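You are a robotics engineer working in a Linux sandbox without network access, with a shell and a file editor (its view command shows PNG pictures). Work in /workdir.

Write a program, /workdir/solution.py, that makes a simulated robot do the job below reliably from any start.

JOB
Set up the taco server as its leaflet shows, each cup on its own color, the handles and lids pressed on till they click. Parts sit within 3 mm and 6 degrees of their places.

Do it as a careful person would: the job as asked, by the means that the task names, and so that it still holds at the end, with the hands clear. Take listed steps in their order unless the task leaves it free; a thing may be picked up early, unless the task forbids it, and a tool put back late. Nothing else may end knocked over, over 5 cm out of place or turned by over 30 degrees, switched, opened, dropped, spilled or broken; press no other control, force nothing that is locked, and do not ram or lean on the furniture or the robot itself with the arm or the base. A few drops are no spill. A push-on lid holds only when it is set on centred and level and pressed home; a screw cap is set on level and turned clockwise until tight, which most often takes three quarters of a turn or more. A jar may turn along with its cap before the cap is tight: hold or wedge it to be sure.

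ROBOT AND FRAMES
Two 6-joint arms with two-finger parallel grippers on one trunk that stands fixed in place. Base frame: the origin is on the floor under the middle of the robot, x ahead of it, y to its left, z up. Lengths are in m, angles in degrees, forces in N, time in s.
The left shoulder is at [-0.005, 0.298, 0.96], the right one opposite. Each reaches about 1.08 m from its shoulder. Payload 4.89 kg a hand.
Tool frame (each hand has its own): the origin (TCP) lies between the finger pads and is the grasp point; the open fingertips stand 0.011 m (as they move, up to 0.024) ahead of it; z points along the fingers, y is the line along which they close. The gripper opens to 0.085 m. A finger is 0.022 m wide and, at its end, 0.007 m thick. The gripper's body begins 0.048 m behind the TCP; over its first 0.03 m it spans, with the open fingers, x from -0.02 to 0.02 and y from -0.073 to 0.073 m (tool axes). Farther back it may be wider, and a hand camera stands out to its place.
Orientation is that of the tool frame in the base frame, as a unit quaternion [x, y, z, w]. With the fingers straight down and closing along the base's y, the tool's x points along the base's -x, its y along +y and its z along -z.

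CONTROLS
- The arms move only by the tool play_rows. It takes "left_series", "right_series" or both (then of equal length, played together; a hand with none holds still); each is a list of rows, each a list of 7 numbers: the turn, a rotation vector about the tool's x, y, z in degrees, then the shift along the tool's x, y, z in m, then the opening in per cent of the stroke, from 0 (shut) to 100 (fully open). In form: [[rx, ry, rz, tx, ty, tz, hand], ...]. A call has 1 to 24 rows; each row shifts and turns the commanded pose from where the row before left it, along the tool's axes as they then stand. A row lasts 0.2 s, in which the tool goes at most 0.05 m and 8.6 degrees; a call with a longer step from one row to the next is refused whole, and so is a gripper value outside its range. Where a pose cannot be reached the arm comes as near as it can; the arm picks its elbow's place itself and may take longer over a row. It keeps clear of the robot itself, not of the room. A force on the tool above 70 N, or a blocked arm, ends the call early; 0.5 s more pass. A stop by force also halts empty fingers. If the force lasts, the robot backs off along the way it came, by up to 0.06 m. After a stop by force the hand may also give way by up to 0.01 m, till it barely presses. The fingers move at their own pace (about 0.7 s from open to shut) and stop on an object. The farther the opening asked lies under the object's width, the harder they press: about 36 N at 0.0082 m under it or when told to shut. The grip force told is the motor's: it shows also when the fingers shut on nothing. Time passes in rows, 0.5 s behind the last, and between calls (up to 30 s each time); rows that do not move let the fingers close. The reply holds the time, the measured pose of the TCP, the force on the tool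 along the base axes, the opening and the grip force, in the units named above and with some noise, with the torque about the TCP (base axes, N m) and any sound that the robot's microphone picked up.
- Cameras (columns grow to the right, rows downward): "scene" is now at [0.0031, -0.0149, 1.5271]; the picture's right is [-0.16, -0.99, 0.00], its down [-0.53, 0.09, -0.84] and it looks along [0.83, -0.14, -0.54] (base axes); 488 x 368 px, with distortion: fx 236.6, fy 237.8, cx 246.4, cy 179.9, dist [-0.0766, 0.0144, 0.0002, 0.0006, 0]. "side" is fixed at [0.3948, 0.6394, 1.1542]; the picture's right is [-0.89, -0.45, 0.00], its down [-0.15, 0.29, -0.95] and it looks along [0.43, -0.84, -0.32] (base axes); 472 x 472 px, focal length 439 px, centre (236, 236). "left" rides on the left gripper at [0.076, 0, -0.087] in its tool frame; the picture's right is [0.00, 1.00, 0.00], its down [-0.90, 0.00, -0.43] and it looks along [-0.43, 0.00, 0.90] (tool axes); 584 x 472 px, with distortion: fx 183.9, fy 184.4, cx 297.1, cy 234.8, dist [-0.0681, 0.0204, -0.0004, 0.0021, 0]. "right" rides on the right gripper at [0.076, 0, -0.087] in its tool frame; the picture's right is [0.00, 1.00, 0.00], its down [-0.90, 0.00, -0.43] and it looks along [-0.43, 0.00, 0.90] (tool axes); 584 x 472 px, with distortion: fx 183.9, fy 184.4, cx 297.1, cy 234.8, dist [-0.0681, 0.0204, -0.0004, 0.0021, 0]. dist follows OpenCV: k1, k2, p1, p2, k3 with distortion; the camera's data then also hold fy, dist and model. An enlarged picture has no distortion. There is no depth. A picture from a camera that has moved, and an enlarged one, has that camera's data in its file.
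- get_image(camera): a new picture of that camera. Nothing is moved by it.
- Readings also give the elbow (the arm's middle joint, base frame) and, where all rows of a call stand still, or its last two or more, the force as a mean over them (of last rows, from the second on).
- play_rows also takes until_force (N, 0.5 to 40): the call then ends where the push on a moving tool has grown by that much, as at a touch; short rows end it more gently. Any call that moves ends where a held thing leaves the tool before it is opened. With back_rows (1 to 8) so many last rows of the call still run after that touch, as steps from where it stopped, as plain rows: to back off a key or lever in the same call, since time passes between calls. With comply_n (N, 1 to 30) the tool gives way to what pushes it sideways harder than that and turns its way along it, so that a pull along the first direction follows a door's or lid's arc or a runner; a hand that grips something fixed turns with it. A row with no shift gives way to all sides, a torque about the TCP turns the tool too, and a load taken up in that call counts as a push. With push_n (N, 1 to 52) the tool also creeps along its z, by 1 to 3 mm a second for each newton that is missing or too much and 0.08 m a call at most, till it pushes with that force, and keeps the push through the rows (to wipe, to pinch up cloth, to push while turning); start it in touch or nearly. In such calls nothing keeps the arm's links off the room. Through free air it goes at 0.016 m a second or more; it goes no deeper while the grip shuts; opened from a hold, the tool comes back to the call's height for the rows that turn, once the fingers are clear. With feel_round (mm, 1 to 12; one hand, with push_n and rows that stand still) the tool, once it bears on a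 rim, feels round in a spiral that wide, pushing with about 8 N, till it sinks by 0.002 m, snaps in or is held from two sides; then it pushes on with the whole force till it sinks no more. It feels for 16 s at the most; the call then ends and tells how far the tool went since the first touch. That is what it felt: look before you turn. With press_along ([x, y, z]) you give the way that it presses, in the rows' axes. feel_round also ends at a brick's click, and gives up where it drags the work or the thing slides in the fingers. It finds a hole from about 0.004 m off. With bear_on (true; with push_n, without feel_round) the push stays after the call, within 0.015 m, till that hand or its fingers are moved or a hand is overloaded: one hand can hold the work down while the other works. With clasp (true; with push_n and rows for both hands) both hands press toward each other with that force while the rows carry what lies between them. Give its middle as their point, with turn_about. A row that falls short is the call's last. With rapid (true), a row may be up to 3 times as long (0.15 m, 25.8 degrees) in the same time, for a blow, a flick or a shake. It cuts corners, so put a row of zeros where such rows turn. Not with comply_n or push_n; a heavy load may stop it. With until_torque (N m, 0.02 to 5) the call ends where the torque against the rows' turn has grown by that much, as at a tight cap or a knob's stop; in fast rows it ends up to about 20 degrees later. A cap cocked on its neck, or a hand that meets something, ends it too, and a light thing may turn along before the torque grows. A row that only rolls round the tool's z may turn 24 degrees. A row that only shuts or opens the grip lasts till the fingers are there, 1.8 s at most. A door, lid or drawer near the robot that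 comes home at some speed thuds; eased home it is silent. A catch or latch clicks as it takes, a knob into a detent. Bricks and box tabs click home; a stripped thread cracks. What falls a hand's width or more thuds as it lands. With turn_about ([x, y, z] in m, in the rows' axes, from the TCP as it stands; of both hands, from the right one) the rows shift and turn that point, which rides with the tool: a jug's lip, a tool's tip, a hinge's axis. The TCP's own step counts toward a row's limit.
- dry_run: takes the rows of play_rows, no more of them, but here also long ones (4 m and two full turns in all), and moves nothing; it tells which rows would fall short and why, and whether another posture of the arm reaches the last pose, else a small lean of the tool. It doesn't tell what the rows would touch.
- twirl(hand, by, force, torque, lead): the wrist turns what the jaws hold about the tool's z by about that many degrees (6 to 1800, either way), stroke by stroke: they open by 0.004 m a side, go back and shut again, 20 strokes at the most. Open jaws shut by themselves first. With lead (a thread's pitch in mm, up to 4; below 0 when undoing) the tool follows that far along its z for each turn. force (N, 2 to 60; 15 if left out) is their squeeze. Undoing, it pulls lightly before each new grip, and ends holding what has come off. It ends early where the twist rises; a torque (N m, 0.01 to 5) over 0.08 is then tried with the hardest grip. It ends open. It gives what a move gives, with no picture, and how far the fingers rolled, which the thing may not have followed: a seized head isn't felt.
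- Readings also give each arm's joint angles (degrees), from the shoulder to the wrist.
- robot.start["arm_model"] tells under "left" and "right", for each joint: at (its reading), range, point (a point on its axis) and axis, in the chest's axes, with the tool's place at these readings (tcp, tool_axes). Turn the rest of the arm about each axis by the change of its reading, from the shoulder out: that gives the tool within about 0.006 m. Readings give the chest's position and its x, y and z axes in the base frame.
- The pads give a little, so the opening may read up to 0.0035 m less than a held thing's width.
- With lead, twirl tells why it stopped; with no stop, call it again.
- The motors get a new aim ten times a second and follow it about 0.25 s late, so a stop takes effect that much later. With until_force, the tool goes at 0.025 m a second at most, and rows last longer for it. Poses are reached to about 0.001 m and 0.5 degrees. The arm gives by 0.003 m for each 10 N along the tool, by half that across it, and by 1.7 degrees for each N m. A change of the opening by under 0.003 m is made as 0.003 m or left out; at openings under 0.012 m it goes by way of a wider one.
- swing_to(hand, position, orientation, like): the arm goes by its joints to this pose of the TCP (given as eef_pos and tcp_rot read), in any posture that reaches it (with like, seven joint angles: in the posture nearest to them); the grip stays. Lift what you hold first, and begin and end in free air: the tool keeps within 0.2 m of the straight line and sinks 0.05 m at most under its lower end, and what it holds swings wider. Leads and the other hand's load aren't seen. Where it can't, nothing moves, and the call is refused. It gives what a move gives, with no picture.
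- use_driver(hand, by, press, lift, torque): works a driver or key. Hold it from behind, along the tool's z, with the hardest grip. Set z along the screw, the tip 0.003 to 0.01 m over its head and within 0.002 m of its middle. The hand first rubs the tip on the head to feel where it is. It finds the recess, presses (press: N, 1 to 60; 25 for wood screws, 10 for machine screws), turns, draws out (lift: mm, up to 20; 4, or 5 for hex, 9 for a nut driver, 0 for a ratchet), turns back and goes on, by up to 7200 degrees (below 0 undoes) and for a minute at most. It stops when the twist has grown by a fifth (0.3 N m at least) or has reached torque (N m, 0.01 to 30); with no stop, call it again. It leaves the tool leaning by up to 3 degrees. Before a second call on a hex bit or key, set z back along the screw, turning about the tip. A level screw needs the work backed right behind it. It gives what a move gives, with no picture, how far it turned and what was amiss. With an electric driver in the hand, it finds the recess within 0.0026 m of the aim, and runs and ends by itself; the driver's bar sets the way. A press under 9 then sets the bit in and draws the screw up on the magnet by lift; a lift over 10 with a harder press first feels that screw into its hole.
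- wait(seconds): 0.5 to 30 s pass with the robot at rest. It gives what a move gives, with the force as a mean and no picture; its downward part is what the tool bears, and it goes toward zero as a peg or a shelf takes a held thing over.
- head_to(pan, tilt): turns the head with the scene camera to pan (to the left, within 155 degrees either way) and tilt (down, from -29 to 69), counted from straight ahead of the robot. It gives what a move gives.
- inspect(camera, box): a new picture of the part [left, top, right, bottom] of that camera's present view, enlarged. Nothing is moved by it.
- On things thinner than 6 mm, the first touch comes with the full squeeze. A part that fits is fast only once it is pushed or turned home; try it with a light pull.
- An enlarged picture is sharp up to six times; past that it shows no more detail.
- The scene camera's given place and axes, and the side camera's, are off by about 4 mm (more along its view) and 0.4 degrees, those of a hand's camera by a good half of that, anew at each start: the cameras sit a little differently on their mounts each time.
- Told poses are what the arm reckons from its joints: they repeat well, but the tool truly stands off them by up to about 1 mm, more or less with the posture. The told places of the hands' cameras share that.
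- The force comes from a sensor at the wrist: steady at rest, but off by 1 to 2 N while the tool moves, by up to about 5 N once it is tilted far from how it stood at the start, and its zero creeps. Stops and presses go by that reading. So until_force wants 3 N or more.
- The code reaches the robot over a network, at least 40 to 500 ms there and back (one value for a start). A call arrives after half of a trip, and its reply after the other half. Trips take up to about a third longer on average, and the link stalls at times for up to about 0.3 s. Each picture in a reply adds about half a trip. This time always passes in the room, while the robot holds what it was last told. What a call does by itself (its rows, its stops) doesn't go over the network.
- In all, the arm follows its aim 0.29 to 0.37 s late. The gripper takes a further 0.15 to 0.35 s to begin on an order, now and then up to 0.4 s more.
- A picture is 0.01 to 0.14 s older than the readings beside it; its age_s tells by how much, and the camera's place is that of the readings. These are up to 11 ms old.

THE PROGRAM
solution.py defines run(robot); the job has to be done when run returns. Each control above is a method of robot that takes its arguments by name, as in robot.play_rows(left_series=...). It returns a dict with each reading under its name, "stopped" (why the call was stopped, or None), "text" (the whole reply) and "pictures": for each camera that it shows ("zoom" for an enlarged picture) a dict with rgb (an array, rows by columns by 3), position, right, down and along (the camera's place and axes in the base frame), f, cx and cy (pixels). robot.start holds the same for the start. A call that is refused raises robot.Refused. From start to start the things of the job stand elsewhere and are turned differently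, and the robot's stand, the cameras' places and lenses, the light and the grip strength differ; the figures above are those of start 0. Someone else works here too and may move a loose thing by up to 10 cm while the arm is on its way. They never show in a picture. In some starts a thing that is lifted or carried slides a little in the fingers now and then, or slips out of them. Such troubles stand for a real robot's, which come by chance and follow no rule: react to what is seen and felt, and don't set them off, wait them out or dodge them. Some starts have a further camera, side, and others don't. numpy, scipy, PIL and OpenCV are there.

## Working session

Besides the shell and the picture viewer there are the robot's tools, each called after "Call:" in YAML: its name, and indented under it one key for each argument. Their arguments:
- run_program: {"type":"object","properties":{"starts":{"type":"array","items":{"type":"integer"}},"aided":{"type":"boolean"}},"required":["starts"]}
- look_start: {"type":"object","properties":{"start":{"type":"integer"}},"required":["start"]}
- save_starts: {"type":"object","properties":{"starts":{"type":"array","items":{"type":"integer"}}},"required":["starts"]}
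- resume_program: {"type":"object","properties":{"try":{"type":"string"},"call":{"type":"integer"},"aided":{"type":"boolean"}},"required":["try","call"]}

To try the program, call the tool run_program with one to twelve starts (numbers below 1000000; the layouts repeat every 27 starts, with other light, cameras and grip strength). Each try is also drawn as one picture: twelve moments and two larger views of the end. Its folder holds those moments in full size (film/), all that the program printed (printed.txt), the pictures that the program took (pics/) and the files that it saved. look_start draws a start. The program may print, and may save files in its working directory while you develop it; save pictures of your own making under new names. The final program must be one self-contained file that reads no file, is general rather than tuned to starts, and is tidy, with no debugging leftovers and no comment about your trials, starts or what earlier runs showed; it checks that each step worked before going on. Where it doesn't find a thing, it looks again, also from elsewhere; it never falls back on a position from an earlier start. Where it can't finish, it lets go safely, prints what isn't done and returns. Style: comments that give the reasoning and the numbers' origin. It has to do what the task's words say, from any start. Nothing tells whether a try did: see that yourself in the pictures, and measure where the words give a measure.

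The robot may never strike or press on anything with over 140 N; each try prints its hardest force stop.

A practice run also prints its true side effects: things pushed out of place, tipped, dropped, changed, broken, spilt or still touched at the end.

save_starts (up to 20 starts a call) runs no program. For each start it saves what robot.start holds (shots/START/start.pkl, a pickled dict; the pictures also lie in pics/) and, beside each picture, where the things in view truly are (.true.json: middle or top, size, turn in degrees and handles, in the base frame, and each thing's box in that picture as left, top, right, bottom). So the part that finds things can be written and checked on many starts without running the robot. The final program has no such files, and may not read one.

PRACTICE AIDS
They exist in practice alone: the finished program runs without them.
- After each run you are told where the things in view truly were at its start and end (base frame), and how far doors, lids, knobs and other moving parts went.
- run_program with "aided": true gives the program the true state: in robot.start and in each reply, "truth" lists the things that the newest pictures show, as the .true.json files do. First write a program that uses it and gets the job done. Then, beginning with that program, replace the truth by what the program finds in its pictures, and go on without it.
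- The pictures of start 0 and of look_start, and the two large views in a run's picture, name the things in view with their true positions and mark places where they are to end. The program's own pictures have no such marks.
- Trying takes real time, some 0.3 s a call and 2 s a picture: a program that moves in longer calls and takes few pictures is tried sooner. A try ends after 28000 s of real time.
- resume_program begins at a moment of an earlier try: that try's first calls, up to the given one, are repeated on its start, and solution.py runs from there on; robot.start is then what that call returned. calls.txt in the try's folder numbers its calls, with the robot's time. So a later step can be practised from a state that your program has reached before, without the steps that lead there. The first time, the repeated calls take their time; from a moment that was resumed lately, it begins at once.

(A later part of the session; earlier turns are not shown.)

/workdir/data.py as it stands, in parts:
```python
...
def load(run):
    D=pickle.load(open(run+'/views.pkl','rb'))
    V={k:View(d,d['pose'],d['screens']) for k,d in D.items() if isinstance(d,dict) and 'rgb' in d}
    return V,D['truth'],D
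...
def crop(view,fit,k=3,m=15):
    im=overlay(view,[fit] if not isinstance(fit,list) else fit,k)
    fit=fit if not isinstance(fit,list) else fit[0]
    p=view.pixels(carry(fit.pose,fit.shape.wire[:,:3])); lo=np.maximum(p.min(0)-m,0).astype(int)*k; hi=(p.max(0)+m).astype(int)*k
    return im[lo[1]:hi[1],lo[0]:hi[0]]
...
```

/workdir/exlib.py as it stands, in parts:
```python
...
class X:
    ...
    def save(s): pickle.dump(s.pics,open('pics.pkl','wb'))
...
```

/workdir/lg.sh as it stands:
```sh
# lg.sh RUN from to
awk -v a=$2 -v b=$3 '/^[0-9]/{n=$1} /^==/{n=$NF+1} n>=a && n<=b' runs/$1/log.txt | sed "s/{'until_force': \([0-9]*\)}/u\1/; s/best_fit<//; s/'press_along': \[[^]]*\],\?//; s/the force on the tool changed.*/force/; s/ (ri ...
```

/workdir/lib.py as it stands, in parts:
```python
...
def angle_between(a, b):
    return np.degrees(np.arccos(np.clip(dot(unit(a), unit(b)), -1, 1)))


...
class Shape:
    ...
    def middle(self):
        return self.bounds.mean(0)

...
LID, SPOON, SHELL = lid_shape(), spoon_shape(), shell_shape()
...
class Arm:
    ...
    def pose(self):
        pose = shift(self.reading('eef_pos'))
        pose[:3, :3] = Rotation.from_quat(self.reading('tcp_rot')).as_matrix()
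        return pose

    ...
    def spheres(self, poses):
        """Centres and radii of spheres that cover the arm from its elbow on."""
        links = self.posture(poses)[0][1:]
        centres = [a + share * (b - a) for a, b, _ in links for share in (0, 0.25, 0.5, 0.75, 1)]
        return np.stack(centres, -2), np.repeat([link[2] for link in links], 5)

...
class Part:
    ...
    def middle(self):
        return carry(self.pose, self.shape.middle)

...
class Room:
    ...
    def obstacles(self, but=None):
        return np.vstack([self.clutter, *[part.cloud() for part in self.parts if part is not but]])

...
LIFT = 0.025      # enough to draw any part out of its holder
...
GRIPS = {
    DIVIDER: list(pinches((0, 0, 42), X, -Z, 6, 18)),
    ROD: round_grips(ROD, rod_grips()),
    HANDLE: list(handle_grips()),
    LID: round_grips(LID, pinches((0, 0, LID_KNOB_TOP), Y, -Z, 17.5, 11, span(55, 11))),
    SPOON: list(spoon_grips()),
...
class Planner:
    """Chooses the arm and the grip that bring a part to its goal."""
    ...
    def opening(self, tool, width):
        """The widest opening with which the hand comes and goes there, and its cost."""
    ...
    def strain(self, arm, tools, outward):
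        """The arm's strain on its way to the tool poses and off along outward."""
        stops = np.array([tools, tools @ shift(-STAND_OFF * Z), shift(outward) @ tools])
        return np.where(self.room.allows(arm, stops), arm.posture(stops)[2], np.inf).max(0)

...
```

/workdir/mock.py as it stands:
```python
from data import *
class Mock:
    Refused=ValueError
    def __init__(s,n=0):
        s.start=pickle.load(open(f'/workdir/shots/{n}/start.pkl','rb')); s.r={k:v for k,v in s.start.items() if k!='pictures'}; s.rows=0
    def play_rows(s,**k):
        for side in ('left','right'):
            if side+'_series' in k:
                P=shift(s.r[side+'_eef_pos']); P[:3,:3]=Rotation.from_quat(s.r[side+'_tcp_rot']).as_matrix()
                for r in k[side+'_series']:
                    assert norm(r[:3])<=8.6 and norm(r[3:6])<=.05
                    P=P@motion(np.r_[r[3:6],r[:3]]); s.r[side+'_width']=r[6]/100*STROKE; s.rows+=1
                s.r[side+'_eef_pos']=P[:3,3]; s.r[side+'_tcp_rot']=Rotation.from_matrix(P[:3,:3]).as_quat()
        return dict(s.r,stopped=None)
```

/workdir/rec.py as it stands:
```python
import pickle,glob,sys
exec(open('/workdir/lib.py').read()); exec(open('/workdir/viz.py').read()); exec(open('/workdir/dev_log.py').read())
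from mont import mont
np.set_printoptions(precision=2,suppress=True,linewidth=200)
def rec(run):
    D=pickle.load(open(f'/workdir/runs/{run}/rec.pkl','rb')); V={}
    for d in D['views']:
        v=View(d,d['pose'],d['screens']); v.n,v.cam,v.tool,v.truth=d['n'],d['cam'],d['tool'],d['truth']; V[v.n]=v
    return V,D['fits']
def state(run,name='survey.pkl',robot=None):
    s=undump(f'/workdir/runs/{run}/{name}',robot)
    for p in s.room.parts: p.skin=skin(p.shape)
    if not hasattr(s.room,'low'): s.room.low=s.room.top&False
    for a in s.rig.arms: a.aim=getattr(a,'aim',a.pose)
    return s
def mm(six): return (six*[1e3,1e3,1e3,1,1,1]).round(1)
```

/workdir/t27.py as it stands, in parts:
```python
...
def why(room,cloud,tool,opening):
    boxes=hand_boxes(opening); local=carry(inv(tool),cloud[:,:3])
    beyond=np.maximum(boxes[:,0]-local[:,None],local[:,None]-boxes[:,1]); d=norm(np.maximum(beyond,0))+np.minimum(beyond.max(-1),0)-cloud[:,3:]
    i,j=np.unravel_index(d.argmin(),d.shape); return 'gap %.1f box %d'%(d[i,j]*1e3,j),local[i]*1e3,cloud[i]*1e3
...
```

```bash
cd /workdir && python3 - <<'E'
import pickle,glob
print('ask        ',*['%4.1f'%(40.6-.1*i) for i in range(28)])
for r in sorted(glob.glob('runs/024_*')):
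    print(r)
    for b,t,br,rows in pickle.load(open(r+'/out.pkl','rb')):
        print('%4.1f %d force'%(b,t),*['%4.1f'%x[3] for x in rows])
        print('       width',*['%4.1f'%(x[2]*1e3) for x in rows])
E
```

```text
ask         40.6 40.5 40.4 40.3 40.2 40.1 40.0 39.9 39.8 39.7 39.6 39.5 39.4 39.3 39.2 39.1 39.0 38.9 38.8 38.7 38.6 38.5 38.4 38.3 38.2 38.1 38.0 37.9
runs/024_start112
 6.5 1 force  1.0  0.4  0.0  0.1  0.1  0.1  0.0  2.6  0.7  3.4  3.7  4.1  3.9  3.2  3.8  4.1  3.6  3.7  3.3  3.9  3.7  3.7  0.1
       width 34.4 34.4 34.4 34.4 34.4 34.4 34.4 34.4 34.4 34.4 34.4 34.4 34.4 34.4 34.4 34.4 34.4 34.4 34.4 34.4 34.4 34.4 31.2
11.0 0 force  0.2  0.1  0.1  0.0  0.2  0.1  0.1  0.0  1.7  0.8  0.2  3.1  1.2  2.2  3.1  3.6  4.0  4.0  3.8  3.1  3.6  4.0  3.6  3.8  3.6  0.0
       width 34.4 34.4 34.4 34.4 34.4 34.4 34.4 34.4 34.4 34.4 34.4 34.4 34.4 34.0 34.0 34.0 34.0 34.0 34.0 34.0 34.0 34.0 34.0 34.0 34.0 32.0
 6.5 0 force  0.0  0.1  0.1  1.0  0.1  0.0  0.0  2.7  0.2  2.9  3.4  3.6  3.3  3.7  3.7  3.5  3.8  3.4  3.9  3.9  4.0  0.0
       width 34.8 34.8 34.8 34.4 34.4 34.4 34.4 34.4 34.4 34.4 34.4 34.4 34.4 34.4 34.4 34.4 34.4 34.4 34.4 34.4 34.4 34.0
runs/024_start32
 6.5 1 force  0.9  0.2  0.1  0.1  0.0  0.1  0.1  2.3  0.3  2.6  2.6  2.7  2.7  2.6  2.9  2.8  0.1
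       width 34.6 34.6 34.6 34.6 34.6 34.6 34.6 34.6 34.6 34.6 34.6 34.6 34.6 34.6 34.6 34.6 33.3
11.0 0 force  0.0  0.1  1.3  0.4  0.1  0.0  0.1  0.1  0.0  1.5  0.7  2.1  0.9  1.5  2.8  2.8  2.8  3.1  2.1  2.9  2.3  0.0
       width 35.2 35.2 34.6 34.6 34.6 34.6 34.6 34.6 34.6 34.6 34.6 33.9 34.6 33.9 33.9 33.9 33.9 33.9 33.9 33.9 33.9 30.7
 6.5 0 force  0.1  0.0  0.0  1.7  0.5  0.0  0.0  2.3  0.7  2.0  2.5  2.1  2.7  2.9  2.9  2.4  5.3  2.9  0.0
       width 34.9 34.9 34.9 34.6 34.6 34.6 34.6 34.6 34.6 34.6 34.6 34.6 34.6 34.6 34.6 34.6 34.6 34.6 31.4
runs/024_start37
 6.5 0 force  0.5  0.1  0.1  0.0  0.0  0.1  0.1  3.2  0.8  3.2  3.0  3.6  3.8  3.8  3.5  4.2  3.4  0.0
       width 34.4 34.4 34.4 34.4 34.4 34.4 34.4 34.4 34.4 34.4 34.4 34.4 34.4 34.4 34.4 34.4 34.4 31.2
 6.5 1 force  0.8  0.2  0.1  0.1  0.1  0.1  0.1  2.8  0.6  3.0  3.3  3.9  3.3  3.4  3.7  3.9  0.1
       width 34.4 34.4 34.4 34.4 34.4 34.4 34.4 34.4 34.4 34.4 34.4 34.4 34.4 34.4 34.4 34.4 31.2
11.0 0 force  0.1  0.5  0.0  0.1  0.0  0.1  0.1  0.1  1.8  0.2  0.4  2.6  0.8  3.0  3.1  3.4  3.3  3.4  2.8  3.9  3.5  0.0
       width 34.4 34.4 34.4 34.4 34.4 34.4 34.4 34.4 34.4 34.4 34.4 34.4 34.4 34.4 34.0 34.0 34.0 34.0 34.0 34.0 34.0 30.8
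runs/024_start39
11.0 0 force  0.5  0.2  0.1  0.1  0.0  0.0  0.1  0.0  1.8  0.9  0.2  2.4  1.1  2.2  1.1  2.5  3.4  3.4  3.4  3.9  3.4  3.9  3.5  4.3  3.4  3.8  0.1
       width 34.4 34.4 34.4 34.4 34.4 34.4 34.4 34.4 34.4 34.4 34.4 34.0 34.4 34.0 34.4 34.0 34.0 34.0 34.0 34.0 34.0 34.0 34.0 34.0 34.0 34.0 30.8
 6.5 0 force  0.0  0.2  0.1  0.2  2.0  0.9  0.1  2.9  1.0  2.7  3.5  3.1  3.6  3.3  4.0  4.0  4.1  3.7  3.1  3.6  4.4  0.0
       width 34.8 34.8 34.8 34.8 34.4 34.4 34.4 34.4 34.4 34.4 34.4 34.4 34.4 34.4 34.4 34.4 34.4 34.4 34.4 34.4 34.4 31.2
 6.5 1 force  1.2  0.4  0.0  0.0  0.1  0.1  0.1  2.9  0.2  2.7  3.7  3.7  3.7  3.6  4.2  3.9  3.8  3.9  3.2  3.3  3.3  3.3  0.1
       width 34.4 34.4 34.4 34.4 34.4 34.4 34.4 34.4 34.4 34.4 34.4 34.4 34.4 34.4 34.4 34.4 34.4 34.4 34.4 34.4 34.4 34.4 31.2
runs/024_start44
11.0 0 force  0.2  0.3  0.4  0.0  0.1  0.1  0.1  0.1  0.1  2.2  0.9  3.1  1.6  3.2  0.7  3.2  4.5  4.2  4.0  4.5  4.1  4.1  4.7  4.1  4.5  4.3  3.8  0.0
       width 34.3 34.3 34.3 34.3 34.3 34.3 34.3 34.3 34.3 34.3 34.3 33.9 34.3 33.9 34.3 33.9 33.9 33.9 33.9 33.9 33.9 33.9 33.9 33.9 33.9 33.9 33.9 29.7
 6.5 0 force  0.1  0.0  0.1  0.1  2.0  0.4  0.7  0.0  3.6  0.8  3.1  3.8  3.9  4.2  4.3  4.4  4.6  4.0  4.4  4.6  4.5  4.6  0.1
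       width 34.7 34.7 34.7 34.7 34.3 34.3 34.3 34.3 34.3 34.3 34.3 34.3 34.3 34.3 34.3 34.3 34.3 34.3 34.3 34.3 34.3 34.3 31.1
 6.5 1 force  0.1  1.1  0.3  0.1  0.1  0.1  0.1  3.3  0.6  3.5  0.5  3.6  3.9  3.9  4.2  3.7  4.5  4.4  4.2  4.2  4.3  4.4  4.0  0.1
       width 35.3 34.3 34.3 34.3 34.3 34.3 34.3 34.3 34.3 34.3 34.3 34.3 34.3 34.3 34.3 34.3 34.3 34.3 34.3 34.3 34.3 34.3 34.3 31.8
```

```bash
cd /workdir && cat t27.py; cat > t39.py <<'E'
from t27 import *
job=state(*sys.argv[1].split(":")); room=job.room
part=[p for p in room.parts if p.shape is SHELL and not p.seated][0]; P=Planner(room,part)
seat=job.steps[-1][-1]; goal=room.base.pose@seat.pose
arm=room.rig.arms[0]
G=GRIPS[SHELL]
for g in G:
    t=part.pose@g.pose; x=P.strain(arm,t,LIFT*Z)
    if np.isfinite(x):
        for al in SHELL.alike:
            l=goal@al@g.pose
            if np.isfinite(P.strain(arm,l,.04*Z)): print('cost %.0f tilt %.0f'%(g.cost,angle_between(t[:3,2],-Z)),'camup' if t[2,0]>0 else 'camdn','%.0f'%x,P.opening(t,g.width)[1],P.opening(l,g.width)[1],*why(room,P.cloud,l,g.width+.003))
E
python3 t39.py 023_start5:job473.pkl
```

```text
from rec import *
def why(room,cloud,tool,opening):
    boxes=hand_boxes(opening); local=carry(inv(tool),cloud[:,:3])
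    beyond=np.maximum(boxes[:,0]-local[:,None],local[:,None]-boxes[:,1]); d=norm(np.maximum(beyond,0))+np.minimum(beyond.max(-1),0)-cloud[:,3:]
    i,j=np.unravel_index(d.argmin(),d.shape); return 'gap %.1f box %d'%(d[i,j]*1e3,j),local[i]*1e3,cloud[i]*1e3
if __name__=='__main__':
  s=state('014_start3'); room=s.room; B=room.base.pose
  for step in seats_in_order():
    for seat in step:
        part=[p for p in room.parts if p.shape is seat.shape and not p.seated][0]
        if part.shape is SHELL:
            g=GRIPS[SHELL][14]; c=room.obstacles(part); print(place_of(part.pose),why(room,c,part.pose@g.pose,.0383),why(room,c,B@seat.pose@g.pose,.0383))
        part.pose=B@seat.pose; part.seated=True
cost 1 tilt 8 camup 18 0 inf gap -2.7 box 7 [-4.77 28.55 12.54] [ 735.07 -308.54  814.41    0.  ]
cost 1 tilt 8 camup 18 0 inf gap -3.4 box 10 [ -3.73 -28.55  12.67] [ 742.59 -309.78  814.41    0.  ]
cost 1 tilt 8 camdn 4 0 inf gap -2.7 box 10 [  4.77 -28.55  12.54] [ 735.07 -308.54  814.41    0.  ]
cost 1 tilt 8 camdn 4 0 inf gap -3.4 box 7 [ 3.73 28.55 12.67] [ 742.59 -309.78  814.41    0.  ]
cost 4 tilt 15 camup 17 0 inf gap -2.4 box 7 [-5.14 28.55 12.99] [ 735.07 -308.54  814.41    0.  ]
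cost 4 tilt 15 camup 17 0 inf gap -2.8 box 10 [ -4.13 -28.55  13.25] [ 742.59 -309.78  814.41    0.  ]
cost 4 tilt 15 camdn 0 0 inf gap -2.4 box 10 [  5.14 -28.55  12.99] [ 735.07 -308.54  814.41    0.  ]
cost 4 tilt 15 camdn 0 0 inf gap -2.8 box 7 [ 4.13 28.55 13.25] [ 742.59 -309.78  814.41    0.  ]
cost 10 tilt 23 camup 18 0 inf gap -2.1 box 7 [-5.43 28.55 13.18] [ 735.07 -308.54  814.41    0.  ]
cost 10 tilt 23 camup 18 0 inf gap -2.5 box 10 [ -4.47 -28.55  13.57] [ 742.59 -309.78  814.41    0.  ]
cost 10 tilt 23 camdn 0 0 inf gap -2.1 box 10 [  5.43 -28.55  13.18] [ 735.07 -308.54  814.41    0.  ]
cost 10 tilt 23 camdn 0 0 inf gap -2.5 box 7 [ 4.47 28.55 13.57] [ 742.59 -309.78  814.41    0.  ]
cost 18 tilt 30 camup 18 0 inf gap -1.9 box 7 [-4.66 27.07 13.44] [ 736.33 -307.25  814.63    0.  ]
cost 18 tilt 30 camup 18 0 inf gap -2.4 box 10 [ -4.76 -28.55  13.63] [ 742.59 -309.78  814.41    0.  ]
cost 18 tilt 30 camdn 0 0 inf gap -1.9 box 10 [  4.66 -27.07  13.44] [ 736.33 -307.25  814.63    0.  ]
cost 28 tilt 38 camup 20 0 inf gap -1.9 box 7 [-4.89 27.07 13.23] [ 736.33 -307.25  814.63    0.  ]
cost 28 tilt 38 camup 20 0 inf gap -2.5 box 10 [ -5.01 -28.55  13.4 ] [ 742.59 -309.78  814.41    0.  ]
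cost 28 tilt 38 camdn 0 0 inf gap -1.9 box 10 [  4.89 -27.07  13.23] [ 736.33 -307.25  814.63    0.  ]
cost 40 tilt 45 camup 23 0 inf gap -1.9 box 7 [-5.07 27.07 12.65] [ 736.33 -307.25  814.63    0.  ]
cost 40 tilt 45 camdn 0 0 inf gap -1.9 box 10 [  5.07 -27.07  12.65] [ 736.33 -307.25  814.63    0.  ]
cost 80 tilt 8 camup 38 0 inf gap -2.6 box 7 [-3.3  27.75  8.82] [ 751.8  -254.01  813.51    0.  ]
cost 80 tilt 8 camdn 38 0 inf gap -3.0 box 10 [ -3.29 -28.19   7.85] [ 742.59 -309.78  814.41    0.  ]
cost 80 tilt 8 camdn 38 0 inf gap -2.6 box 10 [  3.3  -27.75   8.82] [ 751.8  -254.01  813.51    0.  ]
cost 81 tilt 11 camup 21 0 inf gap -3.0 box 7 [ 3.3  28.19  9.6 ] [ 742.59 -309.78  814.41    0.  ]
cost 81 tilt 11 camup 21 0 inf gap -2.6 box 7 [-3.35 27.75  9.7 ] [ 751.8  -254.01  813.51    0.  ]
cost 81 tilt 11 camdn 0 0 inf gap -3.0 box 10 [ -3.3  -28.19   9.6 ] [ 742.59 -309.78  814.41    0.  ]
cost 81 tilt 11 camdn 0 0 inf gap -2.6 box 10 [  3.35 -27.75   9.7 ] [ 751.8  -254.01  813.51    0.  ]
cost 84 tilt 17 camup 18 0 inf gap -3.0 box 7 [ 3.25 28.19 11.12] [ 742.59 -309.78  814.41    0.  ]
cost 84 tilt 17 camup 18 0 inf gap -2.6 box 7 [-3.36 27.75 10.35] [ 751.8  -254.01  813.51    0.  ]
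cost 84 tilt 17 camdn 0 0 inf gap -3.0 box 10 [ -3.25 -28.19  11.12] [ 742.59 -309.78  814.41    0.  ]
cost 84 tilt 17 camdn 0 0 inf gap -2.6 box 10 [  3.36 -27.75  10.35] [ 751.8  -254.01  813.51    0.  ]
cost 90 tilt 24 camup 16 0 inf gap -3.0 box 7 [ 3.13 28.19 12.42] [ 742.59 -309.78  814.41    0.  ]
cost 90 tilt 24 camup 16 0 inf gap -2.6 box 7 [-3.33 27.75 10.8 ] [ 751.8  -254.01  813.51    0.  ]
cost 90 tilt 24 camdn 0 0 inf gap -3.0 box 10 [ -3.13 -28.19  12.42] [ 742.59 -309.78  814.41    0.  ]
cost 90 tilt 24 camdn 0 0 inf gap -2.6 box 10 [  3.33 -27.75  10.8 ] [ 751.8  -254.01  813.51    0.  ]
cost 98 tilt 31 camup 14 0 inf gap -3.0 box 7 [-3.68 28.19  9.68] [ 735.07 -308.54  814.41    0.  ]
cost 98 tilt 31 camup 14 0 inf gap -2.6 box 7 [-3.26 27.75 11.03] [ 751.8  -254.01  813.51    0.  ]
cost 98 tilt 31 camdn 0 0 inf gap -3.0 box 10 [  3.68 -28.19   9.68] [ 735.07 -308.54  814.41    0.  ]
cost 98 tilt 31 camdn 0 0 inf gap -2.6 box 10 [  3.26 -27.75  11.03] [ 751.8  -254.01  813.51    0.  ]
cost 108 tilt 39 camup 14 0 inf gap -3.0 box 7 [-3.42 28.19  9.62] [ 735.07 -308.54  814.41    0.  ]
cost 108 tilt 39 camup 14 0 inf gap -2.6 box 7 [-3.19 27.75 11.02] [ 751.8  -254.01  813.51    0.  ]
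cost 108 tilt 39 camdn 0 0 inf gap -3.0 box 10 [  3.42 -28.19   9.62] [ 735.07 -308.54  814.41    0.  ]
cost 108 tilt 39 camdn 0 0 inf gap -2.6 box 10 [  3.19 -27.75  11.02] [ 751.8  -254.01  813.51    0.  ]
cost 120 tilt 46 camup 14 0 inf gap -3.0 box 7 [-3.15 28.19  9.27] [ 735.07 -308.54  814.41    0.  ]
cost 120 tilt 46 camdn 0 0 inf gap -3.0 box 10 [  3.15 -28.19   9.27] [ 735.07 -308.54  814.41    0.  ]
cost 81 tilt 11 camup 29 0 inf gap -2.6 box 10 [  3.19 -27.75  10.56] [ 751.8  -254.01  813.51    0.  ]
cost 81 tilt 11 camup 29 0 inf gap -3.0 box 10 [ -3.22 -28.19   8.74] [ 742.59 -309.78  814.41    0.  ]
cost 81 tilt 11 camdn 29 0 inf gap -2.6 box 7 [-3.19 27.75 10.56] [ 751.8  -254.01  813.51    0.  ]
cost 84 tilt 17 camup 16 0 inf gap -2.6 box 10 [  3.01 -27.75  12.06] [ 751.8  -254.01  813.51    0.  ]
cost 84 tilt 17 camup 16 0 inf gap -3.0 box 10 [ -3.1  -28.19   9.42] [ 742.59 -309.78  814.41    0.  ]
cost 84 tilt 17 camdn 0 0 inf gap -2.6 box 7 [-3.01 27.75 12.06] [ 751.8  -254.01  813.51    0.  ]
cost 90 tilt 24 camup 19 0 inf gap -2.6 box 10 [  2.77 -27.75  13.32] [ 751.8  -254.01  813.51    0.  ]
cost 90 tilt 24 camup 19 0 inf gap -3.0 box 10 [ -2.95 -28.19   9.9 ] [ 742.59 -309.78  814.41    0.  ]
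cost 90 tilt 24 camdn 0 0 inf gap -2.6 box 7 [-2.77 27.75 13.32] [ 751.8  -254.01  813.51    0.  ]
cost 98 tilt 31 camup 22 0 inf gap -2.6 box 10 [ -4.14 -27.74  10.49] [ 744.28 -252.77  813.54    0.  ]
cost 98 tilt 31 camup 22 0 inf gap -3.0 box 10 [ -2.77 -28.19  10.19] [ 742.59 -309.78  814.41    0.  ]
cost 98 tilt 31 camdn 0 0 inf gap -2.6 box 7 [ 4.14 27.74 10.49] [ 744.28 -252.77  813.54    0.  ]
cost 108 tilt 39 camup 27 0 inf gap -2.6 box 10 [ -3.98 -27.74  10.37] [ 744.28 -252.77  813.54    0.  ]
cost 108 tilt 39 camup 27 0 inf gap -3.0 box 10 [ -2.59 -28.19  10.25] [ 742.59 -309.78  814.41    0.  ]
cost 108 tilt 39 camdn 0 0 inf gap -2.6 box 7 [ 3.98 27.74 10.37] [ 744.28 -252.77  813.54    0.  ]
cost 120 tilt 46 camdn 0 0 inf gap -2.6 box 7 [ 3.81 27.74  9.93] [ 744.28 -252.77  813.54    0.  ]
cost 26 tilt 8 camup 18 0 inf gap 0.6 box 9 [ -4.31 -25.79  18.31] [ 745.05 -255.11  813.24    0.  ]
cost 26 tilt 8 camup 18 0 inf gap 0.6 box 6 [ 2.01 25.79 19.14] [ 745.05 -255.11  813.24    0.  ]
cost 26 tilt 8 camdn 5 0 inf gap 0.6 box 6 [ 4.31 25.79 18.31] [ 745.05 -255.11  813.24    0.  ]
cost 26 tilt 8 camdn 5 0 inf gap 0.6 box 9 [ -2.01 -25.79  19.14] [ 745.05 -255.11  813.24    0.  ]
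cost 30 tilt 15 camup 17 0 inf gap 0.6 box 9 [ -5.38 -25.79  18.78] [ 745.05 -255.11  813.24    0.  ]
cost 30 tilt 15 camup 17 0 inf gap 0.6 box 6 [ 0.78 25.79 20.43] [ 745.05 -255.11  813.24    0.  ]
cost 30 tilt 15 camdn 0 0 inf gap 0.6 box 6 [ 5.38 25.79 18.78] [ 745.05 -255.11  813.24    0.  ]
cost 30 tilt 15 camdn 0 0 inf gap 0.6 box 9 [ -0.78 -25.79  20.43] [ 745.05 -255.11  813.24    0.  ]
cost 35 tilt 23 camup 18 0 inf gap 0.6 box 9 [ -6.39 -25.79  18.9 ] [ 745.05 -255.11  813.24    0.  ]
cost 35 tilt 23 camup 18 0 inf gap 0.6 box 6 [-0.5  25.79 21.34] [ 745.05 -255.11  813.24    0.  ]
cost 35 tilt 23 camdn 0 0 inf gap 0.6 box 6 [ 6.39 25.79 18.9 ] [ 745.05 -255.11  813.24    0.  ]
cost 35 tilt 23 camdn 0 0 inf gap 0.6 box 9 [  0.5  -25.79  21.34] [ 745.05 -255.11  813.24    0.  ]
cost 43 tilt 30 camup 18 0 inf gap 0.6 box 9 [ -7.35 -25.79  18.67] [ 745.05 -255.11  813.24    0.  ]
cost 43 tilt 30 camup 18 0 inf gap 0.6 box 6 [-1.83 25.79 21.86] [ 745.05 -255.11  813.24    0.  ]
cost 43 tilt 30 camdn 0 0 inf gap 0.6 box 6 [ 7.35 25.79 18.67] [ 745.05 -255.11  813.24    0.  ]
cost 53 tilt 38 camup 20 0 inf gap 0.6 box 9 [ -8.26 -25.79  18.04] [ 745.05 -255.11  813.24    0.  ]
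cost 53 tilt 38 camup 20 0 inf gap 0.6 box 6 [-3.2  25.79 21.92] [ 745.05 -255.11  813.24    0.  ]
cost 53 tilt 38 camdn 0 0 inf gap 0.6 box 6 [ 8.26 25.79 18.04] [ 745.05 -255.11  813.24    0.  ]
cost 66 tilt 45 camup 23 0 inf gap 0.6 box 9 [ -9.11 -25.79  16.92] [ 745.05 -255.11  813.24    0.  ]
cost 66 tilt 45 camdn 0 0 inf gap 0.6 box 6 [ 9.11 25.79 16.92] [ 745.05 -255.11  813.24    0.  ]
```

```bash
cd /workdir && for f in runs/0{15,16,17,18,20,21,22,23}*/log.txt; do awk -v f=$f '/^== /{s=$2" "$3} /left the tool|thud/{print f, s; print "    " p2; print "    " p1; print "    " $0} /^[0-9]/{p2=p1; p1=$0}' $f; done | sed 's/runs\///; s/\/log.txt//; s/; the commanded.*//' | cut -c1-150; cat dev_res.py; cat dry.py
```

```text
022_start13 lid 286
    291 r 1 8.8  [0.8125, -0.65, 0.7749] F [0.1, -0.8, 0.8] w 0.0178 23.8   
    292 r 5 8.8  [0.813, -0.6501, 0.8002] F [0.1, -0.8, 0.1] w 0.0178 23.9   
    293 r 20 8.8  [0.7284, -0.4316, 0.8753] F [-0.1, -1.2, 0.4] w 0.0081 0.1 thud stopped in row 10 (right hand): the held thing left the tool
022_start13 lid 286
    292 r 5 8.8  [0.813, -0.6501, 0.8002] F [0.1, -0.8, 0.1] w 0.0178 23.9   
    293 r 20 8.8  [0.7284, -0.4316, 0.8753] F [-0.1, -1.2, 0.4] w 0.0081 0.1 thud stopped in row 10 (right hand): the held thing left the tool
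    !! Trying again: the right arm did not get there: stopped in row 10 (right hand): the held thing left the tool
022_start9 white cup
    199 r 1 58.0  [0.8025, -0.6407, 0.782] F [-2.1, 0.4, 0.5] w 0.0528 17.6   
    200 r 5 58.0  [0.8025, -0.6404, 0.8069] F [-1.4, 0.2, -1.0] w 0.0528 17.7   
    201 r 16 58.0  [0.7776, -0.5922, 0.8728] F [-0.9, -0.3, 0.0] w 0.0493 0.0  stopped in row 5 (right hand): the held thing left the tool
022_start9 white cup
    200 r 5 58.0  [0.8025, -0.6404, 0.8069] F [-1.4, 0.2, -1.0] w 0.0528 17.7   
    201 r 16 58.0  [0.7776, -0.5922, 0.8728] F [-0.9, -0.3, 0.0] w 0.0493 0.0  stopped in row 5 (right hand): the held thing left the tool
    !! Trying again: the right arm did not get there: stopped in row 5 (right hand): the held thing left the tool
023_start0 divider 60
    67 r 1 0.0  [0.6943, 0.0301, 0.8031] F [0.1, -0.1, -0.2] w 0.0059 35.4   
    68 r 5 0.0  [0.6946, 0.0303, 0.8277] F [0.5, 0.2, -1.0] w 0.0059 34.7   
    69 r 16 0.0  [0.7748, -0.2413, 0.8398] F [0.6, 0.1, 0.2] w 0.0 29.1  stopped in row 14 (right hand): the held thing left the tool
023_start0 divider 60
    68 r 5 0.0  [0.6946, 0.0303, 0.8277] F [0.5, 0.2, -1.0] w 0.0059 34.7   
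    69 r 16 0.0  [0.7748, -0.2413, 0.8398] F [0.6, 0.1, 0.2] w 0.0 29.1  stopped in row 14 (right hand): the held thing left the tool
    !! Trying again: the right arm did not get there: stopped in row 14 (right hand): the held thing left the tool
023_start1 spoon 299
    303 r 4 19.2 {'until_force': 10} [0.9328, -0.422, 0.8367] F [-0.2, 0.0, -0.1] w 0.0159 0.0   
    304 r 1 0.0  [0.9328, -0.422, 0.8368] F [-0.6, 0.0, 0.0] w 0.0041 25.1   
    305 r 5 0.0  [0.9328, -0.4219, 0.8612] F [-0.5, 0.1, 0.3] w 0.0 23.9  stopped in row 5 (right hand): the held thing left the tool
023_start11 white cup
    195 r 1 58.0  [1.0628, -0.6686, 0.7848] F [-1.2, 0.4, -1.6] w 0.0536 19.1   
    196 r 5 58.0  [1.0629, -0.6685, 0.8092] F [-0.7, 0.3, -2.9] w 0.0536 19.6   
    197 r 19 58.0  [0.9875, -0.6224, 0.8664] F [-0.6, 0.6, -2.5] w 0.0496 0.2 thud stopped in row 6 (right hand): the held thing left the tool
023_start11 white cup
    196 r 5 58.0  [1.0629, -0.6685, 0.8092] F [-0.7, 0.3, -2.9] w 0.0536 19.6   
    197 r 19 58.0  [0.9875, -0.6224, 0.8664] F [-0.6, 0.6, -2.5] w 0.0496 0.2 thud stopped in row 6 (right hand): the held thing left the tool
    !! Trying again: the right arm did not get there: stopped in row 6 (right hand): the held thing left the tool
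023_start5 divider 93
    141 r 4 21.1 {'until_force': 10} [0.6996, -0.0909, 0.8046] F [0.0, -0.4, -0.3] w 0.018 0.0   
    142 r 1 0.0  [0.6996, -0.0908, 0.8046] F [-0.5, -0.4, -0.4] w 0.006 37.5   
    143 r 5 0.0  [0.6998, -0.0911, 0.8294] F [-0.6, 0.2, -1.0] w 0.0 31.4  stopped in row 5 (right hand): the held thing left the tool
023_start7 lid 254
    259 r 1 8.8  [0.9096, -0.7213, 0.7774] F [-1.8, -2.3, -0.3] w 0.0176 35.1   
    260 r 5 8.8  [0.9095, -0.7214, 0.802] F [-1.2, -0.9, -0.9] w 0.0176 35.3   
    261 r 17 8.8  [0.8765, -0.6725, 0.8585] F [-1.4, -2.1, -0.2] w 0.008 0.2  stopped in row 5 (right hand): the held thing left the tool
023_start7 lid 254
    260 r 5 8.8  [0.9095, -0.7214, 0.802] F [-1.2, -0.9, -0.9] w 0.0176 35.3   
    261 r 17 8.8  [0.8765, -0.6725, 0.8585] F [-1.4, -2.1, -0.2] w 0.008 0.2  stopped in row 5 (right hand): the held thing left the tool
    !! Trying again: the right arm did not get there: stopped in row 5 (right hand): the held thing left the tool
RESUME=('/workdir/runs/016_start3/job108.pkl',108)
import traceback
def run(robot):
    robot=Counted(robot,RESUME[1] if RESUME else 0); record(robot)
    try:
        if RESUME:
            s=undump(RESUME[0],robot)
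            if isinstance(s,Survey):
                job=Job.__new__(Job); job.rig,job.room,job.survey,job.steps=s.rig,s.room,s,seats_in_order()
            else: job=s
            job.rig.robot=robot
            for a in job.rig.arms: a.aim=getattr(a,'aim',a.pose)
            for p in job.room.parts: p.skin=skin(p.shape)
        else:
            job=Job(robot); job.survey.begin(); job.survey.take_stock()
        for step in job.steps:
            for seat in step:
                if seat.part: continue
                dump(job,'job%d.pkl'%robot.n); print('==',seat.shape.name,robot.n,file=robot.log)
                job.bring(seat)
    except Exception: print(traceback.format_exc()[-700:])
    finally: keep()
# logic and route test with a kinematic mock: perception always agrees
import rec as R, sys, time, traceback, types
from rec import *
import mock
class M(mock.Mock):
    calls=pics=0
    def play_rows(s,**k):
        s.calls+=1; r=super().play_rows(**k)
        if 'push_n' in k: r['heard']='snap'
        for a in s.arms:
            if a.held: r[a.side+'_width']=max(r[a.side+'_width'],a.held_width)
        return r
def view(s,p):
    s.rig.robot.pics+=1
    return types.SimpleNamespace(pose=np.eye(4),block=lambda *a:0,unblock=lambda:0)
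Camera.view=view; Survey.align=lambda *a:True; Arm.is_holding=property(lambda s:s.held is not None)
R.best_fit=lambda shape,pose,*a,**k: types.SimpleNamespace(pose=pose,score=1,shape=shape,seen=50); R.colour_match=lambda *a:[1]
R.home_in=lambda s,p,*a,**k:p[0]; R.mount_error=lambda v,p:(np.eye(4),p)
for r in sys.argv[1:]:
    s=state(r); m=M(int(r.split('start')[1])%27%20); s.rig.robot=m; m.arms=s.rig.arms; s.rig.clicked=False; s.rig.readings.update(m.r); s.rig.arms[0].camera.trued=True; s.rig.arms[1].camera.trued=False
    for a in s.rig.arms: a.aim=a.pose; a.move(shift(PARKED[a.side])@DOWN)
    job=Job.__new__(Job); job.rig,job.room,job.survey,job.steps=s.rig,s.room,s,seats_in_order(); t=time.time()
    job.hand=None; job.failed_grips=[]; s.stale=False; s.dropped=set(); s.rig.clicked=False; m.log=open('/dev/null','w'); s.begin=lambda:0
    def stock(*a): raise RuntimeError('stock')
    s.take_stock=stock
    try: job.assemble(); job.withdraw()
    except Exception: print(traceback.format_exc()[-900:]); dump((job.room.parts,[(a.aim,a.held,a.hold) for a in s.rig.arms]),'dry_fail.pkl')
    print(r,m.calls,m.pics,m.rows,'%.0fs'%(time.time()-t),flush=True)
```

View /workdir/runs/023_start11/film.png

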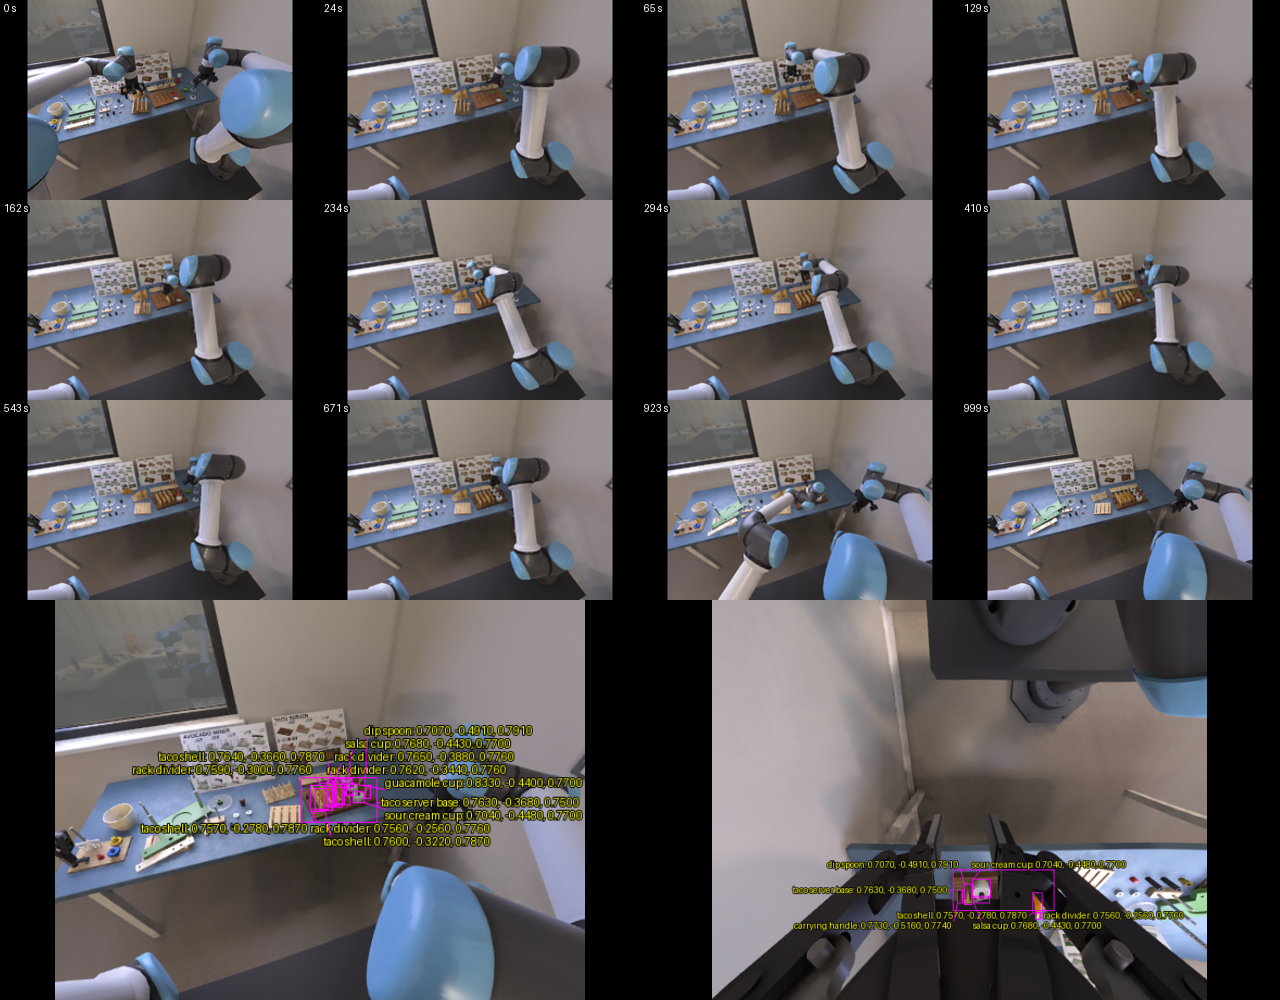

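```bash
cd /workdir && python3 - <<'E'
from PIL import Image
import glob
fs=[f for n in range(20) for f in glob.glob(f'shots/{n}/pics/*side.png')]
print(fs)
ims=[Image.open(f).convert('RGB').crop((0,150,472,472)) for f in fs[:6]]
W=Image.new('RGB',(472*3,322*2))
for i,m in enumerate(ims): W.paste(m,(472*(i%3),322*(i//3)))
W.save('pics/m.png')
E
```

```text
['shots/0/pics/000_side.png', 'shots/1/pics/000_side.png', 'shots/2/pics/000_side.png', 'shots/3/pics/000_side.png', 'shots/4/pics/000_side.png', 'shots/5/pics/000_side.png', 'shots/6/pics/000_side.png', 'shots/7/pics/000_side.png', 'shots/8/pics/000_side.png', 'shots/9/pics/000_side.png', 'shots/10/pics/000_side.png', 'shots/11/pics/000_side.png', 'shots/12/pics/000_side.png', 'shots/13/pics/000_side.png', 'shots/14/pics/000_side.png', 'shots/15/pics/000_side.png', 'shots/16/pics/000_side.png', 'shots/17/pics/000_side.png', 'shots/18/pics/000_side.png', 'shots/19/pics/000_side.png']
```

View /workdir/pics/m.png

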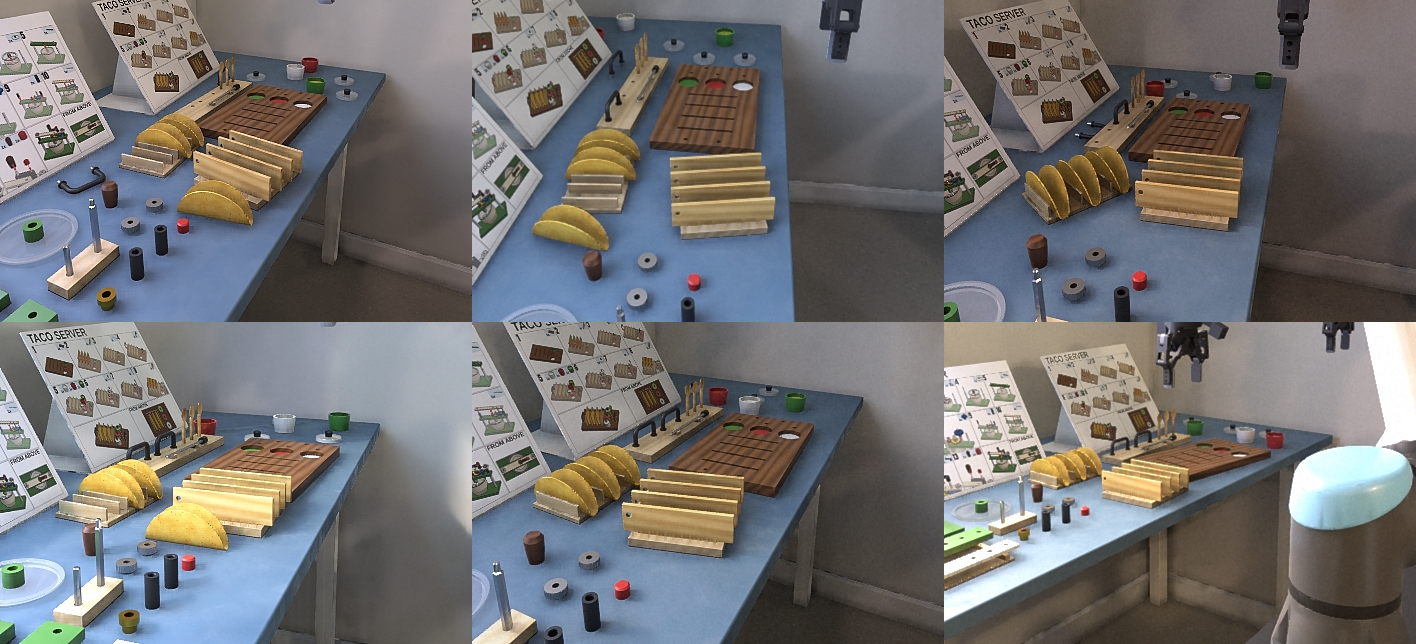

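```bash
cd /workdir && bash lg.sh 023_start11 386 456 130 | grep -v "fit base"; ls runs/023_start11 | tr '\n' ' '
```

```text
386 l 24 99.9 [.7157, -.2672, 1.0483] F [-.4, 1.7, -.6] w .0852 .0 
387 l 5 99.9 [.716, -.2669, .9351] F [-.5, .9, -.2] w .0852 .0 
389 l 24 59.0 [.6806, .2517, .9356] F [.0, .8, .3] w .0504 .1 
390 l 24 59.0 [.9623, .0498, .9353] F [-1.6, 2.1, -1.5] w .0504 .1 
391 l 6 59.0 [.962, .0497, .8416] F [-1.5, 2.7, -1.2] w .0504 .0 
 fit shell look .79 [58] [-.6 .6 -0. -0. 0. -.3]
 fit shell look .84 [59] [-.6 2.1 -0. 1.2 .2 -.6]
393 l 4 54.3 [.9629, .0492, .8417] F [-1.6, 2.4, -1.1] w .0464 .0 
394 l 4 54.3 u10 [.9739, .0249, .8363] F [-2.5, 1.8, -1.7] w .0464 .0 stopped in row 3 (left hand): the arm was blocked (forearm o
395 l 3 54.3 [.9624, .0495, .8397] F [-1.5, 1.8, -1.6] w .0464 .1 
!! Trying again: the fingers met something on their way to the shell.
396 l 24 54.3 [.4508, .5015, 1.0464] F [-.2, 1.2, .6] w .0464 .0 
397 l 2 54.3 [.4509, .5014, 1.0465] F [-.2, 1.1, .7] w .0464 .1 
407 r 20 19.2 [.8079, -.7021, .9823] F [.7, -.1, .2] w .016 .1 
409 r 13 19.2 [.9937, -.6449, .9778] F [.1, .2, -1.2] w .016 .1 
411 r 10 19.2 [1.0031, -.432, .9865] F [-.4, .5, -1.0] w .016 .0 
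413 r 11 19.2 [.8084, -.432, .9813] F [.4, -.3, .7] w .016 .0 
415 r 13 19.2 [.8086, -.1632, .9804] F [.8, -.7, .4] w .016 .1 
417 r 13 19.2 [.9915, -.2172, .9764] F [-.5, .8, -1.3] w .016 .1 
419 r 12 19.2 [.9684, .0193, .959] F [-.5, 1.5, -1.6] w .016 .1 
421 r 11 19.2 [.8304, .0828, .9917] F [.0, .3, .0] w .016 .0 
423 r 24 19.2 [.3201, -.4994, .9992] F [.8, -.1, .1] w .016 .1 
424 l 24 59.0 [.9616, .0528, .9102] F [-1.6, 2.5, -1.4] w .0504 .1 
425 l 4 59.0 [.9626, .0529, .8427] F [-1.6, 2.7, -1.7] w .0504 .1 
 fit shell look .79 [58] [ .5 -.7 -0. 0. -.1 -.3]
 fit shell look .84 [59] [ .5 -2.3 -0. -1.2 -.2 -.7]
427 l 4 54.3 [.9635, .0514, .8431] F [-1.6, 2.5, -1.7] w .0464 .1 
428 l 4 54.3 u10 [.9727, .0158, .8265] F [-1.8, 2.4, -1.2] w .0464 .1 
429 l 1 39.1 [.9724, .0153, .826] F [-1.9, 2.8, -1.2] w .0332 .0 
430 l 1 44.9 [.9722, .0161, .8253] F [-1.7, 2.6, -1.6] w .0384 .2 
431 l 1 38.8 [.973, .0154, .8262] F [-1.8, 2.5, -1.3] w .0332 .1 
432 l 1 54.3 [.9726, .016, .8249] F [-1.7, 2.1, -1.3] w .0464 .0 
433 l 6 54.3 [.9635, .0516, .8418] F [-1.9, 2.1, -1.8] w .0464 .0 
!! Trying again: the jaws missed the shell.
434 l 24 59.0 [.6791, .2516, .9313] F [-.4, .8, .6] w .0504 .1 
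435 l 24 59.0 [.9633, .049, .903] F [-2.3, 2.3, -1.8] w .0504 .0 
436 l 4 59.0 [.9633, .0495, .842] F [-2.2, 2.0, -1.3] w .0504 .0 
 fit shell look .91 [92] [-.5 .3 -.2 0. 0. 0. ]
 fit shell look .90 [91] [-.8 .4 -.2 .3 .3 -0. ]
438 l 4 54.3 [.9633, .0495, .8422] F [-1.8, 2.2, -1.1] w .0464 .0 
439 l 4 54.3 u10 [.9714, .0173, .8097] F [-2.0, 2.4, -1.1] w .0464 .2 
440 l 1 39.1 [.9709, .0169, .8094] F [-1.6, 2.4, -.5] w .034 1.3 
441 l 5 39.1 [.9707, .0155, .8322] F [-2.0, 1.9, -2.0] w .034 1.7 
442 l 24 39.1 [.6795, .2525, .9824] F [-1.8, 3.7, -.3] w .034 2.1 
443 l 24 39.1 [.6928, .139, .9829] F [.9, -.5, -.5] w .034 2.1 
444 l 17 39.1 [.7457, -.2792, .8724] F [.5, -.8, -2.0] w .034 2.1 
 fit shell sight .55 [48, 0] [-.3 .5 -.2 .2 0. 0. ]
 fit shell sight .75 [45, 0] [ 1.5 1. -.3 -.2 -0. -0. ]
447 l 2 39.1 [.7479, -.2805, .8657] F [.4, -.5, -1.3] w .034 1.7 
448 l 13 39.1 {'until_force': 3.5} [.7486, -.2805, .8306] F [.2, -.7, -1.4] w .034 2.4 
 to go -.3
449 l 1 54.3 [.7486, -.2805, .8307] F [.5, -.7, -1.2] w .046 .1 
450 l 6 54.3 [.7141, -.2872, .8658] F [.6, -.5, -1.6] w .046 .1 
 fit shell is_home .76 [91, 0] [-.5 -.1 -.2 -0. 0. 0. ]
 fit shell is_home .80 [91, 0] [-.6 -.3 -1. -.2 .3 0. ]
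 misfit shell .0005 .2
== shell 452
453 l 24 54.3 [.5153, .3038, 1.051] F [-.4, .8, .8] w .046 .0 
454 l 8 54.3 [.4503, .5001, 1.0517] F [-.3, .5, .4] w .046 .1 
455 r 24 59.0 [.8783, -.098, .8981] F [.7, -.1, .2] w .05 .1 
456 r 3 59.0 [.88, -.0971, .8637] F [.5, .1, .1] w .05 .1 
 fit shell look .81 [88] [ .2 .3 -.2 -0. -.1 .2]
 fit shell look .81 [88] [ .7 .3 -.2 -.4 -.7 .1]
calls.txt film film.png job113.pkl job138.pkl job157.pkl job190.pkl job197.pkl job226.pkl job242.pkl job257.pkl job275.pkl job294.pkl job314.pkl job336.pkl job351.pkl job366.pkl job384.pkl job395.pkl job42.pkl job422.pkl job433.pkl job452.pkl job470.pkl job489.pkl job59.pkl job76.pkl job93.pkl log.txt pics printed.txt rec.pkl solution.py 
```

```bash
cd /workdir && cat > t39.py <<'E'
from t27 import *
job=state(*sys.argv[1].split(":")); room=job.room
part=max([p for p in room.parts if p.shape is SHELL and not p.seated],key=lambda p:p.middle[0]); P=Planner(room,part)
print(len(room.clutter),room.clutter[:,1].max(),len(room.obstacles()))
for arm in room.rig.arms:
  print(arm.upper,arm.fore,arm.planes,arm.wrist_link,arm.hand_length,arm.root)
  for g in GRIPS[SHELL]:
    t=part.pose@g.pose; x=P.strain(arm,t,LIFT*Z)
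    if np.isfinite(x):
        c,r=arm.spheres(t); i=np.argmin(c[:,2]-r)
        print(arm.side,'cost %.0f tilt %.0f'%(g.cost,angle_between(t[:3,2],-Z)),'camup' if t[2,0]>0 else 'camdn','%.0f'%x,P.opening(t,g.width)[1],c[i],'%.3f'%(c[i,2]-r[i]-.74), c[5],c[9])
V,_=rec('023_start11'); v=V[min(V)]; cv2.imwrite('pics/m.png',cv2.resize(v.rgb[...,::-1],None,fx=2.5,fy=2.5,interpolation=cv2.INTER_CUBIC))
E
python3 t39.py 023_start11:job384.pkl; grep "^394" runs/023_start11/log.txt
```

```text
10669 0.6040000000000016 22486
0.42494075705773326 0.3919036861151129 [0.14 0.01 0.13] 0.09994118516613551 0.24211360867904186 [ 0.06 -0.42  0.96]
0.42496975841197615 0.3919624725468984 [-0.14 -0.01 -0.13] 0.10002984992006572 0.2420498897437657 [0.06 0.42 0.96]
left cost 108 tilt 38 camup 15 0 [0.94 0.12 0.94] 0.162 [0.47 0.35 1.03] [0.86 0.3  0.97]
left cost 108 tilt 38 camdn 15 0 [0.94 0.12 0.94] 0.162 [0.47 0.35 1.03] [0.86 0.3  0.97]
left cost 120 tilt 45 camup 7 0 [0.94 0.13 0.93] 0.147 [0.47 0.37 1.04] [0.85 0.32 0.95]
left cost 120 tilt 45 camdn 7 0 [0.94 0.13 0.93] 0.147 [0.47 0.37 1.04] [0.85 0.32 0.95]
394 l 4 54.3 {'until_force': 10} [0.9739, 0.0249, 0.8363] F [-2.5, 1.8, -1.7] w 0.0464 0.0  stopped in row 3 (left hand): the arm was blocked (forearm on something outside); the commanded pose is now the measured one [ WARN:0@3.276] global loadsave.cpp:1063 imwrite_ Unsupported depth image for selected encoder is fallbacked to CV_8U.
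```

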